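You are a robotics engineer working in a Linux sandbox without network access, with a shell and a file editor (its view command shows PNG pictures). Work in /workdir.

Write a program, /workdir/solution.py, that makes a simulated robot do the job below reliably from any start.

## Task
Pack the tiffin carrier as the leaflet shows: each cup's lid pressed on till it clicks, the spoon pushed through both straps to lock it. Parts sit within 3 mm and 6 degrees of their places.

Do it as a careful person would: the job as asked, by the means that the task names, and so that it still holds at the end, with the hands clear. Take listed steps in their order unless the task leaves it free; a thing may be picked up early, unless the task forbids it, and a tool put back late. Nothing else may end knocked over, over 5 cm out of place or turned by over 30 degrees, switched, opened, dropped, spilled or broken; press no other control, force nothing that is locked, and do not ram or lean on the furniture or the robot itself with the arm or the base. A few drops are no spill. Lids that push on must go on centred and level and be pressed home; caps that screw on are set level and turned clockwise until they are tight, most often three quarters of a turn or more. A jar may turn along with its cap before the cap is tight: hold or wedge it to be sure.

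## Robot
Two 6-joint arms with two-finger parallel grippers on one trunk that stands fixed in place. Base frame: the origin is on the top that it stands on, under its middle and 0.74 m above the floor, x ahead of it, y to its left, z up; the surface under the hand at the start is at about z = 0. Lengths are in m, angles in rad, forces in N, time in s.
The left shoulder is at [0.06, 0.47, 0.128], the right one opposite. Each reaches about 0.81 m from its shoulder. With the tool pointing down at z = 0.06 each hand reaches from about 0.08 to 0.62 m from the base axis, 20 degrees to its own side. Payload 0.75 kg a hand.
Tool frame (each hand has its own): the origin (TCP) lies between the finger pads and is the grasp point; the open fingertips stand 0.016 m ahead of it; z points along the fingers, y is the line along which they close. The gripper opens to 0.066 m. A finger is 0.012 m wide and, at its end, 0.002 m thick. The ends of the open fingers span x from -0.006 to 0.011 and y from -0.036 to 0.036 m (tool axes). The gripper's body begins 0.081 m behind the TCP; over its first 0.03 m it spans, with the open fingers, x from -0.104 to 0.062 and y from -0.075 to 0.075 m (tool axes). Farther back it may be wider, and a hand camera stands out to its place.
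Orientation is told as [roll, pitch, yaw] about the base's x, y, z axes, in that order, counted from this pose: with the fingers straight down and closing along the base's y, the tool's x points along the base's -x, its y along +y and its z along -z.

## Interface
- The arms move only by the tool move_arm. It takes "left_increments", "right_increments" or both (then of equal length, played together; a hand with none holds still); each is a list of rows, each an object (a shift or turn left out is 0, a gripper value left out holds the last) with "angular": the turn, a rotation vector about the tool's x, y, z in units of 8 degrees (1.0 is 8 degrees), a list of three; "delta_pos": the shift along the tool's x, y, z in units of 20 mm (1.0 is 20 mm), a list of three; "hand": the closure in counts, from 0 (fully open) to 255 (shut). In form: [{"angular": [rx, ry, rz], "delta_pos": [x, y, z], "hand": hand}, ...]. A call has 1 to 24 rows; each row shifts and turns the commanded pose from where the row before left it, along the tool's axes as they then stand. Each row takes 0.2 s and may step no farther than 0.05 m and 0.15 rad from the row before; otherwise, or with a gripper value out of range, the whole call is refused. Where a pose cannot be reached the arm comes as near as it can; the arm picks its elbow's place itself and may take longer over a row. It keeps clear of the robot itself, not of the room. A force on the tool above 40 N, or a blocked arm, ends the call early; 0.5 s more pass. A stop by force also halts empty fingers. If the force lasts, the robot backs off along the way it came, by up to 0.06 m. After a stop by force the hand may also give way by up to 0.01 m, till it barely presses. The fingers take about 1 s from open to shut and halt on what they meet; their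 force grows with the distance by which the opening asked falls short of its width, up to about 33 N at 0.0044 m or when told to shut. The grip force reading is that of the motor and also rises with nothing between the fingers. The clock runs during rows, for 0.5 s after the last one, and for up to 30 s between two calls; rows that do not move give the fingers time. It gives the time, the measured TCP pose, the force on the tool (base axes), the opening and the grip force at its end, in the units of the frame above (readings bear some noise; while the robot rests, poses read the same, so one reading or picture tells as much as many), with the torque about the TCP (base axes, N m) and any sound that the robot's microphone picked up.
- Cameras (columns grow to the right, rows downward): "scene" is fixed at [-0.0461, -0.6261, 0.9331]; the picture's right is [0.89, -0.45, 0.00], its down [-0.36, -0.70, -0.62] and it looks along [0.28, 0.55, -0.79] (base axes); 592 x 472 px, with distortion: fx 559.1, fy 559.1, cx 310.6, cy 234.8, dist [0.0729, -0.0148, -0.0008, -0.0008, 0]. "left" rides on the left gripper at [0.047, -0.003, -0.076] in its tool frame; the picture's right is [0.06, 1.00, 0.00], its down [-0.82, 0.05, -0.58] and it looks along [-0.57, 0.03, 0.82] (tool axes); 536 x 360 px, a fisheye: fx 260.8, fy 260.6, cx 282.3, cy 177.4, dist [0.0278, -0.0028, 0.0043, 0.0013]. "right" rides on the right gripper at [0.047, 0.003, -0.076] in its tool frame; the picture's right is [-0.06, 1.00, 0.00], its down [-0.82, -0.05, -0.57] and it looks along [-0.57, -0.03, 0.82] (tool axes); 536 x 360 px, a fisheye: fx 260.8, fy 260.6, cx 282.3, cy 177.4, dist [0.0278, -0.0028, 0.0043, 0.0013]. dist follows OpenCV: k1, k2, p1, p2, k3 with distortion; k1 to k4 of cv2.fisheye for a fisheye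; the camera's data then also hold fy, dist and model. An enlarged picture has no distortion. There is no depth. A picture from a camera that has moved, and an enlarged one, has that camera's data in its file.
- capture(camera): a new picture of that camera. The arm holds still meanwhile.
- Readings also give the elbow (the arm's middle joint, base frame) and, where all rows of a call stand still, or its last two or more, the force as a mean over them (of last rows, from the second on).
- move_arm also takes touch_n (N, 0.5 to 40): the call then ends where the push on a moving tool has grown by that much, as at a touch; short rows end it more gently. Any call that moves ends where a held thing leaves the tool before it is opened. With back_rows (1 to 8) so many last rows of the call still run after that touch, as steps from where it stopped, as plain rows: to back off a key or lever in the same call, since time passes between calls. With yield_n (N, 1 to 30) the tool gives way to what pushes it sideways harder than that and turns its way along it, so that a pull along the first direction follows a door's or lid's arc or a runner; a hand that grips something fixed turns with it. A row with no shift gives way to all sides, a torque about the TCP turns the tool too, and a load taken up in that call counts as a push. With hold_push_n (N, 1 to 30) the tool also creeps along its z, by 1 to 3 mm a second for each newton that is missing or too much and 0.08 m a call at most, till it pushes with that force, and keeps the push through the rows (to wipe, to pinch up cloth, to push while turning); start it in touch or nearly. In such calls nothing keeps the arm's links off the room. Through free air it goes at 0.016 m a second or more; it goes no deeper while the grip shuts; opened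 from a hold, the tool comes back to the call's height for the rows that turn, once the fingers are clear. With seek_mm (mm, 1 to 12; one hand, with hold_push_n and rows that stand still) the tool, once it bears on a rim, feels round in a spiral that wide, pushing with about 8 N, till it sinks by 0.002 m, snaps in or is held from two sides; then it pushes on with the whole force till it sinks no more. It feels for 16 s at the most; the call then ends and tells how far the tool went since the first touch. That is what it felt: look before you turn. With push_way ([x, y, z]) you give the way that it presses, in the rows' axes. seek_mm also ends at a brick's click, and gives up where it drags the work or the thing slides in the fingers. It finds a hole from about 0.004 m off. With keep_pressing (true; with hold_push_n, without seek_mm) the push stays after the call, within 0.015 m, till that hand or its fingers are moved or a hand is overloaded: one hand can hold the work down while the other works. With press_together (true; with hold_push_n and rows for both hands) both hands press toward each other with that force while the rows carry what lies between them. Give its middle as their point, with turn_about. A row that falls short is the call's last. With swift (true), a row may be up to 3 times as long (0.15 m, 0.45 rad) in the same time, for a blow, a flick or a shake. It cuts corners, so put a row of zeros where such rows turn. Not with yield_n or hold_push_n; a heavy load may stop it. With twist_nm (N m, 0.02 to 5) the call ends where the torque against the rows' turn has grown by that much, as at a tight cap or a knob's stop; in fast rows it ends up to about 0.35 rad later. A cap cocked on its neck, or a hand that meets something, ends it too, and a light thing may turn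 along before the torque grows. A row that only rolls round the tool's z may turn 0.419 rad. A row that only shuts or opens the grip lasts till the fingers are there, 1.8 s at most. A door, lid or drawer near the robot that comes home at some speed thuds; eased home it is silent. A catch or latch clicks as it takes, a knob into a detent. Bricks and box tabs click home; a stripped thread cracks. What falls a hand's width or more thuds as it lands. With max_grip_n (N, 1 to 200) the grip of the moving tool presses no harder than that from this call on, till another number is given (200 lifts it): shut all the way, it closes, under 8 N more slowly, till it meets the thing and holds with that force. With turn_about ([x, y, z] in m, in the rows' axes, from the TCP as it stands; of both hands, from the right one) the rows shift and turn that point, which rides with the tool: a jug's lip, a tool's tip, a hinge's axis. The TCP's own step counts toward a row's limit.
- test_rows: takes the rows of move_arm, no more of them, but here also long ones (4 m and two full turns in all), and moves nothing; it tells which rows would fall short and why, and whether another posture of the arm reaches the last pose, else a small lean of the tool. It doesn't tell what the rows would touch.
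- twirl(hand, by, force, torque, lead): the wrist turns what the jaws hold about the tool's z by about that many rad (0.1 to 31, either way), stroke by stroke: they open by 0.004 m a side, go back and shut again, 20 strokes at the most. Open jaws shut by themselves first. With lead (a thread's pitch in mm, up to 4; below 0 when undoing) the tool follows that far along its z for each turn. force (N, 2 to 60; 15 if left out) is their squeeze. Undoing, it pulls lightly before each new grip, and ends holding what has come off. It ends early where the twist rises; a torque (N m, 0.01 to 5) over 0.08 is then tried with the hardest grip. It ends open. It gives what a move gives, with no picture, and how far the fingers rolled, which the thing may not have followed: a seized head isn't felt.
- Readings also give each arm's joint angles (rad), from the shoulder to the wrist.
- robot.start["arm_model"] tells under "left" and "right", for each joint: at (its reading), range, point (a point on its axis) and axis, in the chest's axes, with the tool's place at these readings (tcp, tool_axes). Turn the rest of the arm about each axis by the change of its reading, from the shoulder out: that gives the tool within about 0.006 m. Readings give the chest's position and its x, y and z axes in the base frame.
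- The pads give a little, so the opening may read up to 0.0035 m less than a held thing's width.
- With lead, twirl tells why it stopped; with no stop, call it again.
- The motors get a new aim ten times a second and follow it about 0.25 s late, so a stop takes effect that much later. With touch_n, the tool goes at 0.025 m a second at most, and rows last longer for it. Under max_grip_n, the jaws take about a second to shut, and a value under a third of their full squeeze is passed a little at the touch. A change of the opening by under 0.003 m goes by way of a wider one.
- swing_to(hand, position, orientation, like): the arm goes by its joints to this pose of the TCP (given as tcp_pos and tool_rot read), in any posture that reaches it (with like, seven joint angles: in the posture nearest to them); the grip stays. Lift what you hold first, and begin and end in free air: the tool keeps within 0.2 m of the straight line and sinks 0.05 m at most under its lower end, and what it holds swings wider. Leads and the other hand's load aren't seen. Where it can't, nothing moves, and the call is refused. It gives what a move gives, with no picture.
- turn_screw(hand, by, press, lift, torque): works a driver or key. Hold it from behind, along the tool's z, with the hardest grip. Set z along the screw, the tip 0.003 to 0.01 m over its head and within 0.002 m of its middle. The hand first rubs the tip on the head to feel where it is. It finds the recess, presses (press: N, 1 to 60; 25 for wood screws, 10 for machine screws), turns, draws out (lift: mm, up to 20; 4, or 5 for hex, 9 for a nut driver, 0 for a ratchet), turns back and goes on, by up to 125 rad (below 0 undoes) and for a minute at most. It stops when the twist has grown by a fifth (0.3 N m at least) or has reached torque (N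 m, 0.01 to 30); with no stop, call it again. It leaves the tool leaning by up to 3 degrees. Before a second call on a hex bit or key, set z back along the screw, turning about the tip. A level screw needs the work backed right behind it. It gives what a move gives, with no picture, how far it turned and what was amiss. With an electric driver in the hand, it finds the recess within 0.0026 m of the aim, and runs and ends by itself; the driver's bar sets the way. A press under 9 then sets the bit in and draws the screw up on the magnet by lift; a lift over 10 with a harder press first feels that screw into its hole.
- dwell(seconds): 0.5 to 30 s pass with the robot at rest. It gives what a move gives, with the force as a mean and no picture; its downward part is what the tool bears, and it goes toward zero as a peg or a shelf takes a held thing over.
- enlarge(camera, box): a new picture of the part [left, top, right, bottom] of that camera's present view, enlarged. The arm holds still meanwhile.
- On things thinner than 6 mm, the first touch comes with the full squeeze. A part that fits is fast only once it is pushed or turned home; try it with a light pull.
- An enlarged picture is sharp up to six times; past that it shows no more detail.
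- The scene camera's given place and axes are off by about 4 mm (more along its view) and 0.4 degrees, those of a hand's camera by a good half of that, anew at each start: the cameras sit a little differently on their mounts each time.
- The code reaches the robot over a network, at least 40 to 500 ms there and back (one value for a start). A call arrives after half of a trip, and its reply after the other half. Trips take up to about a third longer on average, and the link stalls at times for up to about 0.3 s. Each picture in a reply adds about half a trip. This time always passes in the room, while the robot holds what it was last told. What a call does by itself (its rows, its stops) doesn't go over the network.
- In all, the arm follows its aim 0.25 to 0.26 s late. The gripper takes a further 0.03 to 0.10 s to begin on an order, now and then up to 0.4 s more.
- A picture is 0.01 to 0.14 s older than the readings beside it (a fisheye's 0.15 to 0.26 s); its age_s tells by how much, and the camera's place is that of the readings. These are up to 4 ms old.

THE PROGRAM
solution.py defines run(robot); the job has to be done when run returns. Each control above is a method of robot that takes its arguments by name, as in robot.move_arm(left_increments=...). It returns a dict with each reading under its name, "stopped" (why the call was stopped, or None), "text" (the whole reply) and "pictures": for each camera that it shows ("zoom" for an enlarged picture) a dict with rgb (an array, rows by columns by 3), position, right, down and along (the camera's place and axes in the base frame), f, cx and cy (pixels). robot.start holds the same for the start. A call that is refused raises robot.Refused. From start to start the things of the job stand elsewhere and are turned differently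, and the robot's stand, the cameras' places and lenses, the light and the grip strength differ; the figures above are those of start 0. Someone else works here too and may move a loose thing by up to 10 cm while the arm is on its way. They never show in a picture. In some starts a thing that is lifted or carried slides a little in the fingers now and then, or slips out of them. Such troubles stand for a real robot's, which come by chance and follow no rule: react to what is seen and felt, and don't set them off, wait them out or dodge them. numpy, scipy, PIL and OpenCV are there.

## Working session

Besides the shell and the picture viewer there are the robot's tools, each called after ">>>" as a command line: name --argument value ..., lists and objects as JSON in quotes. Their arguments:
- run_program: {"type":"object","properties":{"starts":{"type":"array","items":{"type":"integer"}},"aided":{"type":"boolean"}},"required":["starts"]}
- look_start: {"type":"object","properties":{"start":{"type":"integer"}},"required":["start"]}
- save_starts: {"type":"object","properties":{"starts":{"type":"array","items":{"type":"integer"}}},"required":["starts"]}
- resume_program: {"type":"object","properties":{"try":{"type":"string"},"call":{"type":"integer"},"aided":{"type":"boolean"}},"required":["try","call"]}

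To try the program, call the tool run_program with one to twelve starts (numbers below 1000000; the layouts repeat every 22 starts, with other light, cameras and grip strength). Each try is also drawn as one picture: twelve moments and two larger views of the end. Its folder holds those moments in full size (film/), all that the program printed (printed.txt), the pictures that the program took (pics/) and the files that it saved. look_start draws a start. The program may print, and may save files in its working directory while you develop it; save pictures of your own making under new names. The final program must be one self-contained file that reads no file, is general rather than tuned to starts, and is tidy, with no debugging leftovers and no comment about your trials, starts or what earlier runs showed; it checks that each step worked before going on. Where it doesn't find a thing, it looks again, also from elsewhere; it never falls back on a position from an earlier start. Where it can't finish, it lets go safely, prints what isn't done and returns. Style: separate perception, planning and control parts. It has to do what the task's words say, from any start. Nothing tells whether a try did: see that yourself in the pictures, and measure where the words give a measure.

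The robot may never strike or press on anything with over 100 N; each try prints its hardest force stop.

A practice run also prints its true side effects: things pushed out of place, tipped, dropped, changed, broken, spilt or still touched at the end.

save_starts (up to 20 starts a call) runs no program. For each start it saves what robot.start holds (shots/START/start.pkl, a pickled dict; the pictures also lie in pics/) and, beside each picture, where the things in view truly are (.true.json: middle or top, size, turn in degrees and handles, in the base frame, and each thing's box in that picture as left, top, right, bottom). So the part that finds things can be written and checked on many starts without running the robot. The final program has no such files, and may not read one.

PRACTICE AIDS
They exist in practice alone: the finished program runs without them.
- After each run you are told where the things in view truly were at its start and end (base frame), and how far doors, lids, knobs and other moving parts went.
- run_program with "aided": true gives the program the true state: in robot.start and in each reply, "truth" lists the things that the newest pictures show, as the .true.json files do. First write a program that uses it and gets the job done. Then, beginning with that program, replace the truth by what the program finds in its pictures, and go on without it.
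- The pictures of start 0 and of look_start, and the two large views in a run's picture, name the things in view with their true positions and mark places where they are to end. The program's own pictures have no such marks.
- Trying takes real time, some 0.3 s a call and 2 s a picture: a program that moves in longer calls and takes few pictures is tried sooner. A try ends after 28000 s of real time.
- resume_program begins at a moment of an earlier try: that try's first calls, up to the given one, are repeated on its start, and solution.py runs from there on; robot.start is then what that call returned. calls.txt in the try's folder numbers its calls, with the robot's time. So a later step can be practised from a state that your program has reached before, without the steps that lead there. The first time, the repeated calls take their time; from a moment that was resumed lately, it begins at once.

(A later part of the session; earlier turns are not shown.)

```bash
cd /workdir; cat src/80*.py
```

```text
# ======================================================================================
# The job: handling one thing
# ======================================================================================

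FINGERTIPS = np.array([PAD + [0, 0.01, 0], PAD - [0, 0.01, 0]])


def view(x, y, yaw, lean=0):
    return pose([x, y, SAFE_HEIGHT], rot_z(yaw * DEG) @ rot_y(lean * DEG) @ TOOL_DOWN)


RESTS = {"left": view(0.30, 0.47, 35), "right": view(0.06, -0.88, -90)}
VIEWS = [("left", RESTS["left"]), ("right", view(0.36, -0.33, 35, 10)), ("right", view(0.28, -0.42, 0, 15)),
         ("left", view(0.24, 0.27, -105, 10)), ("left", view(0.36, 0.25, -20)), ("left", view(0.25, 0.45, 115, 10))]


class Handler:
    """Takes things and puts them down, looking before and after each step."""

    def __init__(self, robot):
        self.world = World(robot.start)
        self.eyes, self.planner = Eyes(robot, self.world), Planner(self.world)
        self.tracker = Tracker(self.eyes)
        self.arms = {limb: Arm(robot, self.world, limb) for limb in self.world.limbs.values()}
        self.limb, self.grasp = self.world.limbs["left"], None

    @property
    def arm(self):
        return self.arms[self.limb]

    def lift(self, limb):
        rise = self.planner.rise(limb)
        if rise:
            self.arms[limb].slide(raised(limb.pose(), rise))

    def approach(self, limb, goal, lowest=0):
        """Takes the tool through free air to where a straight way leads on to the goal."""
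        self.lift(limb)
        self.arms[limb].regain_aim()
        self.arms[limb].follow(self.planner.route(limb, goal, lowest), FAST)

    def park(self, *limbs):
        for limb in limbs:
            if deviation(limb.pose(), RESTS[limb.name], PALM.skin).max() > 0.04:
                self.approach(limb, RESTS[limb.name], SAFE_HEIGHT)

    def survey(self, wanted, least=0):
        """Looks over the table from ever more places, until the wanted things are found."""
        world = self.world
        self.park(self.limb, *self.arms)
        self.tracker.take_stock(self.eyes.overview())
        for count, (opening, (name, goal)) in enumerate(itertools.product((FULL_OPENING, 5 * MM), VIEWS)):
            limb = world.limbs[name]
            if count >= least and not set(wanted) & set(world.missing):
                break
            with suppress(Setback):
                self.approach(limb, goal, SAFE_HEIGHT)
                if not world.held_by(limb) and abs(limb.opening - opening) > 3 * MM:
                    self.arms[limb].grip(opening)
                self.tracker.take_stock(self.eyes.calibrate(limb))
            if name == "left" and goal is not RESTS[name] and set(wanted) & set(world.missing):
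                self.tracker.take_stock(self.eyes.overview())

    def seek(self, thing):
        """Looks for a missing thing near where it was, and then all over the table."""
        eyes, world = self.eyes, self.world
        if thing in world.things:
            Search(eyes, eyes.hand_picture(self.limb)).run()
        if thing in world.things and thing in world.missing:
            Search(eyes, eyes.scene_picture(thing, margin=0.14)).run()
        if thing in world.missing:
            self.survey([thing])
        if thing in world.missing:
            raise Unfinished(f"the {thing.kind} is nowhere to be seen")

    def pick(self, kind):
        """The loose thing of this kind that is nearest to the frame."""
        if not self.world.loose(kind):
            self.seek(next(thing for thing in self.world.missing if thing.kind == kind))
        return min(self.world.loose(kind), key=lambda thing: distance(thing, self.tracker.frame.pose()))

    def take(self, thing, transfer):
        def above(height):
            tool = thing.pose() @ grasp.tool
            return raised(tool, digging(tool, grasp.width)) @ pose(height * unit(tool[2, :3] * [1, 0, 1]))

        self.park(*(limb for limb in self.arms if limb is not transfer.limb))
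        limb, grasp = self.limb, self.grasp = transfer.limb, transfer.grasp
        arm, eyes, tracker = self.arm, self.eyes, self.tracker
        thing.turn(transfer.turn)
        hover = lookout(thing, above(0))
        self.approach(limb, hover)
        if norm(difference(limb.pose(), hover)[:3]) > 25 * MM:
            tracker.check_frame(eyes.scene_picture(tracker.frame, margin=0.08))
            arm.slide(hover, FAST / 2)
        if self.planner.gauge(limb, FULL_OPENING)(limb.joints) > FREE_AIR / 2:
            arm.grip(FULL_OPENING)
        picture = eyes.calibrate(limb)
        tracker.recognise(picture, thing)
        tracker.review(picture, hover, thing)
        if deviation(lookout(thing, above(0)), hover, FINGERTIPS).max() > 15 * MM:
            raise Setback("it has been moved")
        if thing.kind in TIERS:
            tracker.check_lugs(picture, thing)
        arm.slide(above(27 * MM), opening=grasp.opening)
        tracker.recognise(eyes.hand_picture(limb), thing)
        arm.settle(above(25 * MM), FINGERTIPS, (2.5, 6))
        arm.slide(above(3 * MM))
        arm.settle(above(0), FINGERTIPS, (1, 1.5))
        if digging(raised(above(0), -MM), grasp.width):
            arm.press(above(0), -2 * UP)
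        arm.grip(0, grasp.force)
        if not max(0.45 * grasp.width, grasp.width - 5 * MM) < limb.opening < grasp.width + 3 * MM:
            arm.grip(grasp.opening)
            self.world.loosen(thing, TIPPED if thing.kind == "spoon" else NUDGED)
            raise Setback("the fingers missed it")
        self.world.hand_over(thing, limb)
        self.world.loosen(thing, slip_of(thing) + spread(1, 1, 1, 1))

    def check_hold(self, thing, seat):
        """A thing that has twisted in the fingers may only go back to the table."""
        if self.limb.opening < 0.6 * MM:
            self.world.lose(thing)
            raise Setback("it has slipped out of the fingers")
        if seat.base and self.limb.opening < 0.45 * self.grasp.width:
            raise Setback("it has twisted in the fingers")

    def deliver(self, thing, seat):
        """Carries what is held to a seat and presses it on; unless it has to click, it is let go there."""
        station = seat.station_of(thing)
        if station in (None, len(seat.way) - 1):
            self.lift(self.limb)
            self.check_hold(thing, seat)
            self.eyes.measure([self.eyes.hand_picture(self.limb)], thing, slip_of(thing), 9 * slip_of(thing))
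            turn, station = self.planner.turn_for(thing, self.grasp, seat), len(seat.way) - 1
            if turn is None:
                raise Setback("it cannot be put there as it sits in the hand")
            thing.turn(inverse(turn))
            self.approach(self.limb, seat.pose(station) @ inverse(thing.local))
            if thing.kind in TIERS:
                picture = self.eyes.scene_picture(thing)
                if self.eyes.measure([picture], thing, slip_of(thing)):
                    self.tracker.check_lugs(picture, thing)
        else:
            thing.turn(seat.nearest_turn(thing))
        self.arm.clicked = False
        self.lead_in(thing, seat, station)
        self.press_on(thing, seat)
        if seat.then:
            self.tracker.join(thing, seat, SLID)
        elif not isinstance(seat, Stroke):
            self.let_go(thing, seat)

    def lead_in(self, thing, seat, station):
        """Leads what is held from station to station; where it snags or slides, it goes back by one."""
        def goal():
            return seat.pose(station) @ pose(seat.tight * shift * MM) @ inverse(thing.local)

        limb, arm, planned = self.limb, self.arm, thing.local
        shift, shifts = 0, itertools.cycle((1.2, -1.2, 0, 2.4, -2.4, 0))
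        advanced, retreats = False, 0
        try:
            while retreats < 9:
                if seat.then and arm.clicked:
                    return
                self.check_hold(thing, seat)
                seen = self.tracker.watch(limb, thing, seat) or seat.base is None
                turned = tilt_of(inverse(planned) @ thing.local) > MOST_TILT
                if turned and not self.planner.has_room(thing, self.grasp, seat):
                    raise Setback("it has turned in the fingers")
                if seen and (seat.miss(thing, station) < seat.LEEWAY).all():
                    arm.settle(goal(), carry(thing.local, thing.shape.skin), seat.aims[station],
                               seat.direction(), free=station > 0)
                    if station == 0:
                        return
                    station, advanced = station - 1, True
                else:
                    if advanced and abs(seat.slant(thing)) > 2 * DEG:
                        shift = np.clip(shift + 1.5 * np.sign(seat.slant(thing)), -2.4, 2.4)
                    elif advanced:
                        shift = next(shifts)
                    station, advanced, retreats = min(station + 1, len(seat.way) - 1), False, retreats + 1
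                arm.slide(goal(), 1.5 * SLOW, free=station > 0)
            raise Setback("it does not go in")
        except Setback:
            self.back_out(seat, station)
            raise

    def back_out(self, seat, station):
        """Goes back along the seat's way without turning the hand."""
        tool, (here, *places) = self.limb.pose(), seat.poses()[station:]
        for place in places:
            self.arm.slide(pose(place[:3, 3] - here[:3, 3]) @ tool, 1.5 * SLOW)

    def press_on(self, thing, seat):
        arm, goal = self.arm, seat.pose() @ inverse(thing.local)
        for force in seat.forces:
            arm.press(goal, -UP * force)
            if arm.clicked:
                break
        if seat.then and not arm.clicked:
            arm.slide(seat.pose(2) @ inverse(thing.local))
            self.world.loosen(seat.base, SLID)
            raise Setback("it did not click")
        if seat.forces:
            arm.relax()

    def pull_test(self, lid, seat):
        """A click may go unheard: the lid is on if its cup comes up with it."""
        self.lift(self.limb)
        self.check_hold(lid, seat)
        return self.tracker.cup_hangs(self.limb, lid, seat)

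    def let_go(self, thing, seat):
        self.world.hand_over(thing, seat.base)
        self.arm.grip(self.grasp.release)
        self.arm.slide(raised(self.limb.pose(), 45 * MM))
        self.tracker.see_off(self.limb, thing, seat)

    def spot_for(self, thing):
        """A free spot on the table for a thing as it sits in the hand, or None."""
        spots = self.planner.spots(thing)
        return next((spot for spot in spots if self.planner.turn_for(thing, self.grasp, spot) is not None), None)

    def fill(self, seat, thing):
        """Brings a thing to its seat; after a setback it goes on from how things then stand."""
        grasps, spot, setbacks, blocks = grasps_for(thing), None, 0, 0
        for _ in range(18):
            seat = seat.then if seat.then and seat.base.bearer is thing else seat
            try:
                if self.tracker.frame in self.world.missing:
                    self.seek(self.tracker.frame)
                elif thing in self.world.missing:
                    self.seek(thing)
                elif thing.bearer is self.limb:
                    if setbacks:
                        self.arm.grip(0, self.grasp.force)
                    if setbacks and seat.then and self.pull_test(thing, seat):
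                        seat = seat.then
                    self.deliver(thing, (self.spot_for(thing) if setbacks > 2 else spot) or seat)
                    if isinstance(seat, Stroke) and thing.bearer:
                        return
                elif seat.holds(thing):
                    return
                elif (transfer := self.planner.transfer(thing, seat, grasps)).limb:
                    self.take(thing, transfer)
                    spot, setbacks = None if transfer.seat is seat else transfer.seat, 0
                else:
                    self.sweep_in(thing)
            except Setback as setback:
                print(f"{thing.kind}: {setback}")
                setbacks += 1
                if isinstance(setback, Blocked):
                    grasps, blocks = [grasp for grasp in grasps if grasp is not self.grasp], blocks + 1
                if blocks > 3:
                    break
        raise Unfinished(f"the {thing.kind} could not be brought to its place")

    def sweep_in(self, thing):
        """Sweeps a cup or lid that no hand can take nearer with the spoon."""
        if thing.kind not in ROUND or thing.bearer:
            raise Unfinished(f"no arm can bring the {thing.kind} to its place")
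        spoon = self.pick("spoon")
        self.fill(self.planner.stroke(spoon, thing), spoon)
        self.world.lose(thing)
        self.withdraw()

    def withdraw(self):
        """Sets down what is still held, on a free spot if possible, and takes both hands away."""
        for attempt in range(4):
            with suppress(Setback):
                thing = self.world.held_by(self.limb)
                spot = thing and attempt < 2 and self.spot_for(thing)
                if spot:
                    self.deliver(thing, spot)
                elif thing:
                    self.arm.slide(raised(self.limb.pose(), -self.planner.descent(self.limb)))
                    self.world.hand_over(thing, None)
                    self.arm.grip(self.grasp.release)
                self.park(self.limb, *self.arms)


# ======================================================================================
# The job: the leaflet's steps
# ======================================================================================

class Packer:
    """Packs the carrier from the bottom up."""

    def __init__(self, handler):
        self.handler, self.world, self.frame = handler, handler.world, handler.tracker.frame
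        self.to_do = ["rice tier", "empty tier", *["pickle cup"] * 3, *["lid"] * 3,
                      "empty tier", *["chutney cup"] * 3, *["lid"] * 3, "cover", "spoon"]

    def put_next(self, seat):
        thing = self.handler.pick(self.to_do[0])
        self.handler.fill(seat, thing)
        self.to_do.pop(0)
        return thing

    def lock_side(self):
        """The frame looks the same from both ends; the spoon's bowl goes where the arms reach better."""
        spoon, planner = self.handler.pick("spoon"), self.handler.planner
        return min((0, np.pi), key=lambda side: planner.effort(spoon, spoon_seat(self.frame, side).poses()))

    def pack(self):
        self.handler.survey(list(self.world.missing), least=2)
        self.handler.pick("frame")
        self.put_next(tier_seat(self.frame, 0))
        side = self.lock_side()
        bearings = np.add(CUP_BEARINGS, side)
        for level in (1, 2):
            dish = self.put_next(tier_seat(self.frame, level))
            cups = [self.put_next(cup_seat(dish, bearing)) for bearing in bearings]
            for cup, bearing in zip(cups, bearings):
                self.put_next(lid_seat(cup, dish, bearing))
        self.put_next(cover_seat(self.frame))
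        self.put_next(spoon_seat(self.frame, side))


def run(robot):
    handler = Handler(robot)
    packer = Packer(handler)
    try:
        packer.pack()
    except (Setback, Unfinished) as reason:
        print(f"Not finished: {reason}. Not packed: {', '.join(packer.to_do)}.")
    handler.withdraw()
```

```bash
cd /workdir; cat src/00*.py src/40*.py src/55*.py
```

```text
"""Packs a tiffin carrier: three tiers, six lidded cups, the cover and the locking spoon.

Models      shapes of the parts and of the robot, and the arms' kinematics
Perception  fits those shapes to the edges in pictures; one Kalman filter holds the
            poses of the parts and the calibration errors of the arms and cameras
Planning    grasps, set-down spots and collision-free paths
Control     follows joint paths while making up for the joints' friction
Job         the leaflet's steps, each of them checked before the next
"""
import itertools
from collections import namedtuple
from contextlib import suppress
from functools import lru_cache

import cv2
import numpy as np
from scipy.linalg import block_diag
from scipy.spatial import ConvexHull, cKDTree
from scipy.spatial.transform import Rotation

MM = 1e-3
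DEG = np.pi / 180
AHEAD, _, UP = np.eye(3)
HANDS = ("left", "right")


class Setback(Exception):
    """A step did not work out this time."""


class Blocked(Setback):
    """An arm has met something."""


class Unfinished(Exception):
    """The job cannot go on."""


# ======================================================================================
# Models: poses
# ======================================================================================

def rot_x(angle):
    c, s = np.cos(angle), np.sin(angle)
    return np.array([[1, 0, 0], [0, c, -s], [0, s, c]])


def rot_y(angle):
    c, s = np.cos(angle), np.sin(angle)
    return np.array([[c, 0, s], [0, 1, 0], [-s, 0, c]])


def rot_z(angle):
    c, s = np.cos(angle), np.sin(angle)
    return np.array([[c, -s, 0], [s, c, 0], [0, 0, 1]])


def rot_of(vector):
    return cv2.Rodrigues(np.asarray(vector, float))[0]


def vector_of(rot):
    sine = np.array([rot[2, 1] - rot[1, 2], rot[0, 2] - rot[2, 0], rot[1, 0] - rot[0, 1]]) / 2
    return sine if np.trace(rot) > 2.99999 else cv2.Rodrigues(rot)[0].ravel()


def pose(position=(0, 0, 0), rot=None):
    result = np.eye(4)
    result[:3, 3] = position
    if rot is not None:
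        result[:3, :3] = rot
    return result


def inverse(t):
    return pose(-t[:3, 3] @ t[:3, :3], t[:3, :3].T)


def carry(t, points):
    return np.asarray(points) @ t[:3, :3].T + t[:3, 3]


def nudged(t, delta):
    """The pose shifted by delta[:3] and turned about its own origin by delta[3:]."""
    return pose(t[:3, 3] + delta[:3], rot_of(delta[3:]) @ t[:3, :3])


def difference(t, reference):
    """The delta that nudges the reference onto t."""
    return np.r_[t[:3, 3] - reference[:3, 3], vector_of(t[:3, :3] @ reference[:3, :3].T)]


def raised(t, height):
    return pose(UP * height) @ t


def yaw_of(t):
    return np.arctan2(t[1, 0], t[0, 0])


def tilt_of(t):
    return np.arccos(np.clip(t[2, 2], -1, 1))


def levelled(t, height=None):
    """The pose turned upright by the shortest way, at the given height if there is one."""
    axis = np.cross(t[:3, 2], UP)
    rot = rot_of(axis / (norm(axis) + 1e-12) * tilt_of(t)) @ t[:3, :3]
    return pose([t[0, 3], t[1, 3], t[2, 3] if height is None else height], rot)


def lever(offset):
    """Maps a delta about one origin to the same motion about an origin at this offset."""
    result = np.eye(6)
    x, y, z = offset
    result[:3, 3:] = [[0, z, -y], [-z, 0, x], [y, -x, 0]]
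    return result


def norm(vectors):
    return np.linalg.norm(vectors, axis=-1)


def unit(vectors):
    return vectors / (norm(vectors)[..., None] + 1e-12)


def wrapped(angle):
    return (angle + np.pi) % (2 * np.pi) - np.pi


def deviation(place, goal, points, direction=UP):
    """How far these points are from where the goal would have them: across a direction and along it."""
    shifts = carry(place, points) - carry(goal, points)
    along = shifts @ direction
    return np.array([norm(shifts - np.outer(along, direction)).max(), abs(along).max()])


def spread(across, height, tilt, turn):
    """Covariance of a delta from its standard deviations in mm and degrees."""
    return np.diag(np.square([across * MM, across * MM, height * MM,
                              tilt * DEG, tilt * DEG, turn * DEG]))


# ======================================================================================
# Perception: the world model
# ======================================================================================

STILL = spread(0, 0, 0, 0)
Match = namedtuple("Match", "fit slack")


class Thing:
    """A part or a camera, with its pose relative to its bearer: a limb, a thing or none."""

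    def __init__(self, kind, local, bearer=None):
        self.kind, self.shape = kind, SHAPES.get(kind)
        self.local, self.bearer = local, bearer

    def pose(self):
        return base_of(self.bearer) @ self.local

    def goes_with(self, other):
        return other in (self, self.bearer) or isinstance(self.bearer, Thing) and self.bearer.goes_with(other)

    def turn(self, turn):
        self.local = self.local @ turn

    def correct(self, change):
        self.local = nudged(self.local, change)


def base_of(bearer):
    return np.eye(4) if bearer is None else bearer.pose()


def axes_of(bearer):
    """Turns a delta from the bearer's axes into the base's."""
    return np.kron(np.eye(2), base_of(bearer)[:3, :3])


def stacked(readings):
    rows, values, noises = zip(*readings)
    return np.concatenate(rows), np.concatenate(values), block_diag(*noises)


class World:
    """A Kalman filter over the poses of things and cameras and the errors of the limbs.

    A thing that has gone missing stays among the things, as an obstacle, until it is found.
    """

    def __init__(self, start):
        self.things, self.slots, self.doubt = [], {}, np.zeros((0, 0))
        self.limbs = {name: self.enrol(Limb(name, start), Limb.DOUBT) for name in HANDS}
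        self.clutter, self.ground = [], ConvexHull([*ring(0.05), self.limbs["left"].shoulder[:2, 3]])
        self.cameras = {}
        for name, data in start["pictures"].items():
            limb = self.limbs.get(name)
            camera = Thing("camera", inverse(base_of(limb)) @ camera_pose(data), limb)
            doubt = spread(2.3, 2.8, 0.25, 0.25) if limb else spread(5, 6, 0.45, 0.45)
            self.cameras[name] = self.enrol(camera, doubt)
        self.missing = [self.enrol(Thing(kind, pose()), np.zeros((6, 6)))
                        for kind, count in KIT.items() for _ in range(count)]

    def enrol(self, item, doubt):
        slot = self.slots[item] = slice(len(self.doubt), len(self.doubt) + len(doubt))
        self.doubt = np.pad(self.doubt, (0, len(doubt)))
        self.doubt[slot, slot] = doubt
        return item

    def known(self):
        return [thing for thing in self.things if not any(map(thing.goes_with, self.missing))]

    def loose(self, kind):
        return [thing for thing in self.known() if thing.kind == kind and thing.bearer is None]

    def lose(self, thing):
        """Takes it that the thing is no longer where it was; if it was carried, it has fallen."""
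        self.hand_over(thing, None)
        thing.local = levelled(thing.local, 0)
        self.missing.append(thing)

    def find(self, thing, place, doubt):
        """Takes a missing thing to be at this place, whatever was known of it before."""
        slot = self.slots[thing]
        self.doubt[slot] = self.doubt[:, slot] = 0
        self.doubt[slot, slot] = doubt
        thing.bearer, thing.local = None, place
        self.missing.remove(thing)
        self.ground = ConvexHull(np.r_[self.ground.points, carry(place, thing.shape.skin[::12])[:, :2]])
        if thing not in self.things:
            self.things.append(thing)
            if thing.kind == "spoon":
                self.clutter.append((SPOON_REST, levelled(place, 0)))

    def held_by(self, limb):
        return next((thing for thing in self.things if thing.bearer is limb), None)

    def slopes(self, item, origin):
        """How the item's delta about this origin depends on the state."""
        if item is None:
            return np.zeros((6, len(self.doubt)))
        is_limb = isinstance(item, Limb)
        result = self.slopes(None if is_limb else item.bearer, origin)
        own = item.sensitivity() if is_limb else axes_of(item.bearer)
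        result[:, self.slots[item]] = lever(origin - item.pose()[:3, 3]) @ own
        return result

    def surprise(self, rows, values, noise):
        return values @ np.linalg.solve(rows @ self.doubt @ rows.T + noise, values)

    def update(self, rows, values, noise):
        shared = rows @ self.doubt
        gain = np.linalg.solve(shared @ rows.T + noise, shared).T
        lessened = self.doubt - gain @ shared
        self.doubt = (lessened + lessened.T) / 2
        for item, slot in self.slots.items():
            item.correct(gain[slot] @ values)

    def loosen(self, thing, doubt):
        """Allows that the thing has moved on its bearer."""
        axes, slot = axes_of(thing.bearer), self.slots[thing]
        self.doubt[slot, slot] += axes.T @ doubt @ axes

    def unsettle(self, limb, angles):
        """Allows that the joints' offsets have changed by about these angles."""
        index = self.slots[limb].start + np.arange(6)
        self.doubt[index, index] += np.square(angles)

    def pin(self, thing, place, doubt, reference=None):
        """Takes in that the thing stands at this place, as seen from the reference."""
        origin = thing.pose()[:3, 3]
        rows = self.slopes(thing, origin) - self.slopes(reference, origin)
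        self.update(rows, difference(place, thing.pose()), doubt)

    def hand_over(self, thing, bearer):
        place = thing.pose()
        change = np.eye(len(self.doubt))
        change[self.slots[thing]] = axes_of(bearer).T @ (self.slopes(thing, place[:3, 3])
                                                         - self.slopes(bearer, place[:3, 3]))
        self.doubt = change @ self.doubt @ change.T
        thing.bearer, thing.local = bearer, inverse(base_of(bearer)) @ place

    def fixtures(self):
        return [(HEAD_POLE, pose())] + [limb.base() for limb in self.limbs.values()] + self.clutter


class Eyes:
    """Takes pictures and corrects the world model by them."""

    def __init__(self, robot, world):
        self.robot, self.world = robot, world
        self.scene_lens = Lens(robot.start["pictures"]["scene"])

    def hand_picture(self, limb):
        picture = Picture(self.robot.capture(camera=limb.name)["pictures"][limb.name], limb.name)
        start = self.robot.start
        mount = inverse(Limb(limb.name, start).pose()) @ camera_pose(start["pictures"][limb.name])
        limb.read_pose(picture.read_pose @ inverse(mount))
        return picture

    def scene_tile(self, centre, width):
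        size = self.scene_lens.size
        half = size / size[0] * np.clip(width, size[0] / 6, size[0]) / 2
        centre = np.clip(centre, half, size - half)
        corners = np.r_[centre - half, centre + half].round().astype(int)
        return self.robot.enlarge(camera="scene", box=corners.tolist())["pictures"]["zoom"]

    def scene_picture(self, *things, margin=0.03):
        """An enlarged view of these things."""
        lens, view = self.scene_lens, inverse(self.world.cameras["scene"].pose())
        points = np.concatenate([carry(view @ thing.pose(), thing.shape.skin) for thing in things])
        pixels = lens.project(points)
        extent = np.ptp(pixels, axis=0) + 2 * margin * lens.focal / points[:, 2].mean()
        centre = (pixels.min(axis=0) + pixels.max(axis=0)) / 2
        return Picture(self.scene_tile(centre, (extent / lens.size).max() * lens.size[0]), "scene")

    def overview(self):
        size = self.scene_lens.size
        return Picture(mosaic([self.scene_tile(size * [u, v], 0.37 * size[0])
                               for u, v in itertools.product((0, 0.5, 1), repeat=2)]), "scene")

    def screens(self, picture, things=(), margin=-0.3 * MM):
        """What may hide these things in the picture."""
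        world = self.world
        screens = [(*fixture, 3 * MM) for fixture in world.fixtures()]
        for name, limb in world.limbs.items():
            if name == picture.camera:
                screens += [(*link, 1.2 * MM) for link in limb.shapes() if link[0] is not PALM]
            else:
                screens += [(*link, 3 * MM) for link in limb.shapes()]
        return screens + [(t.shape, t.pose(), margin) for t in world.known() if t not in things]

    def outline(self, picture, thing):
        return visible_outline(thing.shape, thing.pose(), picture, self.world.cameras[picture.camera].pose(),
                               self.screens(picture, [thing]))

    def match(self, picture, anchor, samples, slack):
        """Fits edge samples that go with the anchor, which may have moved within the slack."""
        world, camera = self.world, self.world.cameras[picture.camera]
        origin = samples[:, 0].mean(axis=0)
        slopes = world.slopes(anchor, origin) - world.slopes(camera, origin)
        shift = lever(origin - base_of(anchor)[:3, 3])
        return Fit(picture, camera.pose(), samples, origin,
                   slopes @ world.doubt @ slopes.T + shift @ slack @ shift.T)

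    def reading(self, fit, anchor, blur=STILL):
        """Rows, values and noise for the filter; the blur is what the samples' own errors leave open."""
        camera = self.world.cameras[fit.picture.camera]
        slopes = self.world.slopes(anchor, fit.origin) - self.world.slopes(camera, fit.origin)
        floor = np.hypot(0.2, 0.4 * fit.pixel / MM)
        noise = np.eye(6) + fit.rows @ (blur + spread(floor, floor, 0.25, 0.2)) @ fit.rows.T
        return fit.rows @ slopes, fit.values, noise

    def best_fit(self, picture, thing, slacks):
        """Fits a thing with all that it bears, trying ever wider slacks while the fit is poor."""
        outlines = [self.outline(picture, part) for part in self.world.things if part.goes_with(thing)]
        samples = np.concatenate([outline for outline, _ in outlines])
        if len(samples) < 16 or max(share for _, share in outlines) < 0.15:
            return None
        best = Match(self.match(picture, thing, samples, STILL), slacks[0] if slacks else STILL)
        for rank, slack in enumerate(slacks):
            fit = self.match(picture, thing, samples, slack)
            if fit.quality > (max(best.fit.quality + 0.08, 0.5) if rank else best.fit.quality + 0.03):
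                best = Match(fit, slack)
            if best.fit.quality > 0.6:
                break
        return best

    def accept(self, matches, thing):
        """Takes in fits if they agree with each other and, within their slack, with the model."""
        world, doubt = self.world, self.world.doubt.copy()
        reading = stacked([self.reading(fit, thing) for fit, _ in matches])
        if world.surprise(*reading) > 6 + 4 * len(matches):
            world.loosen(thing, max((slack for _, slack in matches), key=np.trace))
        if world.surprise(*reading) > 40:
            world.doubt = doubt
            return False
        world.update(*reading)
        return True

    def measure(self, pictures, thing, *slacks):
        """Corrects the pose of a thing, which may have moved within the slacks before the pictures.

        Tells whether it is there, or None if the pictures cannot show that.
        """
        matches = list(filter(None, (self.best_fit(picture, thing, slacks) for picture in pictures)))
        good = sorted((m for m in matches if m.fit.quality > 0.42), key=lambda m: -m.fit.quality)
        before = thing.pose()
        if not (good and (self.accept(good, thing) or self.accept(good[:1], thing))):
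            return False if matches else None
        if len(slacks) > 1 and deviation(thing.pose(), before, thing.shape.skin).max() > 10 * MM:
            self.world.loosen(thing, slacks[0])
            return self.measure(pictures, thing)
        return True

    def calibrate(self, limb):
        """Takes a picture with a hand's camera and corrects that limb and the things around it."""
        picture = self.hand_picture(limb)
        self.check_mount(picture)
        self.align(picture)
        return picture

    def align(self, picture):
        """Finds where a hand's camera is from all the things that are roughly known."""
        limb = self.world.limbs[picture.camera]
        samples = np.concatenate([self.outline(picture, thing)[0] for thing in self.world.known()
                                  if not thing.goes_with(limb)] + [np.zeros((0, 4, 3))])
        if len(samples) > 30:
            fit = self.match(picture, None, samples, spread(2, 2, 0.1, 0.1))
            reading = self.reading(fit, None, spread(2, 2, 0.5, 0.5))
            if fit.quality > 0.3 and self.world.surprise(*reading) < 30:
                self.world.update(*reading)

    def check_mount(self, picture):
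        """Finds how a hand's camera sits from the fingers that it shows."""
        limb, camera = self.world.limbs[picture.camera], self.world.cameras[picture.camera]
        samples = np.concatenate([visible_outline(*finger, picture, camera.pose(), [])[0]
                                  for finger in limb.shapes()[3:]])
        blur = spread(0.2, 0.3, 0.3, 0.3)
        fit = self.match(picture, limb, samples, blur)
        reading = self.reading(fit, limb, blur)
        if fit.quality > 0.5 and self.world.surprise(*reading) < 30:
            self.world.update(*reading)


# ======================================================================================
# Perception: keeping track of things that may have moved
# ======================================================================================

SLID, NUDGED, TIPPED = spread(2, 0.1, 0.1, 0.5), spread(3, 0.1, 0.1, 3), spread(3, 2, 2.5, 3)
SHOVED, MOVED = spread(12, 0.1, 0.1, 8), spread(45, 0.1, 0.1, 15)


def slip_of(thing):
    """How far a held thing may slide and turn between the pads."""
    shift = lever(thing.pose()[:3, 3] - carry(thing.bearer.pose(), PAD)) @ axes_of(thing.bearer)
    return shift @ np.diag(np.square([2 * MM, 0.5 * MM, 2 * MM, 4 * DEG, 4 * DEG, 2.5 * DEG])) @ shift.T


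def play_of(part):
    """How far a part of the stack may slide at a touch."""
    return SLID / 25 if part.kind in (*TIERS, "cover") else SLID


def distance(thing, place):
    return norm(thing.pose()[:2, 3] - place[:2, 3])


class Tracker:
    """Checks that things are where the world model has them."""

    def __init__(self, eyes):
        self.eyes, self.world = eyes, eyes.world
        self.frame = next(thing for thing in self.world.missing if thing.kind == "frame")

    def take_bearings(self, picture, *without):
        """Refines the camera's pose together with the poses of the things on the table."""
        for thing in sorted(self.world.known(), key=lambda t: distance(t, picture.read_pose)):
            if thing.bearer is None and thing not in without:
                self.eyes.measure([picture], thing)

    def take_stock(self, picture):
        self.take_bearings(picture)
        Search(self.eyes, picture).run()

    def review(self, picture, place, without):
        """Checks the things around a place; one that is not seen counts as moved if it shows up elsewhere."""
        world = self.world
        unseen = [thing for thing in world.known()
                  if thing.bearer is None and thing not in (without, self.frame) and distance(thing, place) < 0.15
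                  and self.eyes.measure([picture], thing, NUDGED) is False]
        if unseen:
            world.missing += unseen
            Search(self.eyes, picture).run()
            world.missing = [thing for thing in world.missing if thing not in unseen]

    def recognise(self, picture, thing):
        """Makes sure of a thing that is about to be taken; the scene camera has the second word."""
        eyes = self.eyes
        if not (eyes.measure([picture], thing, NUDGED, SHOVED)
                or eyes.measure([eyes.scene_picture(thing)], thing, NUDGED)):
            self.world.lose(thing)
            raise Setback("it is not where it was")

    def check_lugs(self, picture, tier):
        """From afar a tier's lugs are easily mistaken; a close picture settles where they are."""
        scores = Search(self.eyes, picture).lug_scores(tier.kind, tier.pose(), self.eyes.screens(picture, [tier]))
        if scores.max() > scores[[-2, -1, 0, 1, 2]].max() + 1.3:
            tier.turn(LUG_TURNS[scores.argmax()])
            self.world.loosen(tier, spread(1, 0, 0, 3))
            raise Setback("its lugs are elsewhere than they seemed")

    def check_frame(self, *pictures):
        """Follows the frame with all that is in it; tells whether it seems to stand upright."""
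        world, frame = self.world, self.frame
        before = frame.pose()
        world.loosen(frame, NUDGED / 200)
        gone = self.eyes.measure(pictures, frame, NUDGED, TIPPED, SHOVED, MOVED) is False
        tilt = tilt_of(frame.pose())
        if tilt > 0.2 * DEG:
            world.loosen(frame, TIPPED)
            world.pin(frame, levelled(frame.pose(), 0), spread(50, 0.1, 0.05, 50))
        if gone and not any(thing.bearer is frame for thing in world.things):
            world.lose(frame)
            raise Setback("the frame is not where it was")
        if distance(frame, before) > 15 * MM:
            raise Setback("the frame has been moved")
        return tilt < 1.2 * DEG and not gone

    def neighbours(self, thing, seat):
        """The other parts that sit in the frame at about the seat's height."""
        return [part for part in self.world.things
                if part is not self.frame and part.goes_with(self.frame) and not part.goes_with(thing)
                and part.bearer.kind != "lid" and abs(part.pose()[2, 3] - seat.pose()[2, 3]) < 40 * MM]

    def watch(self, limb, thing, seat):
        """Looks with two cameras at a thing near its seat; tells whether both are seen and in order."""
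        eyes = self.eyes
        shown = [thing, self.frame] if seat.base else [thing]
        pictures = [eyes.hand_picture(limb), eyes.scene_picture(*shown)]
        slack = slip_of(thing) if thing.bearer is limb else TIPPED
        self.take_bearings(pictures[0], *shown)
        self.world.loosen(thing, slack / 200)
        seen = eyes.measure(pictures, thing, slack, 9 * slack)
        steady = seat.base is None or self.check_frame(*pictures)
        for part in self.neighbours(thing, seat) if seat.base else []:
            eyes.measure(pictures, part, play_of(part))
        return bool(seen and steady)

    def join(self, lid, seat, slack):
        """Takes in that a lid is fast on its cup, which may have moved within the slack."""
        self.world.loosen(seat.base, slack)
        self.world.pin(lid, seat.pose(), spread(0.2, 0.4, 0.5, 50), seat.base)
        self.world.hand_over(seat.base, lid)

    def cup_hangs(self, limb, lid, seat):
        """Tells whether the cup hangs under the lifted lid rather than stands where it stood."""
        def evidence(picture):
            samples = eyes.outline(picture, cup)[0]
            samples = samples[samples[:, 0, 2] < lid.pose()[2, 3] - 8 * MM]
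            return len(samples) > 10 and (eyes.match(picture, cup, samples, SLID / 4).quality - 0.55) * len(samples)

        eyes, cup, scores = self.eyes, seat.base, []
        pictures = [eyes.hand_picture(limb), eyes.scene_picture(lid, self.frame)]
        eyes.measure(pictures, lid, slip_of(lid), 9 * slip_of(lid))
        for local in inverse(cup.bearer.pose()) @ lid.pose() @ inverse(seat.way[0]), cup.local:
            cup.local = local
            scores.append(sum(map(evidence, pictures)))
        if scores[0] > scores[1] + 15:
            self.join(lid, seat, spread(10, 100, 10, 0))
        return cup.bearer is lid

    def see_off(self, limb, thing, seat):
        """Looks at a thing that was let go; if it stands about level on its support, it does so exactly."""
        world = self.world
        world.loosen(thing, TIPPED / 4)
        for part in [self.frame, *self.neighbours(thing, seat)] if seat.base else []:
            world.loosen(part, play_of(part) / 9)
        if not (self.watch(limb, thing, seat) or self.watch(limb, thing, seat)):
            raise Setback("it is not seen where it was put")
        thing.turn(seat.nearest_turn(thing))
        if seat.forces and seat.miss(thing)[1] < 4 * MM:
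            nested = seat.base is self.frame and seat.miss(thing)[0] < 6 * MM
            world.pin(thing, seat.pose(), spread(0.6 if nested else 50, 0.3, 0.15, 50), seat.base)
```

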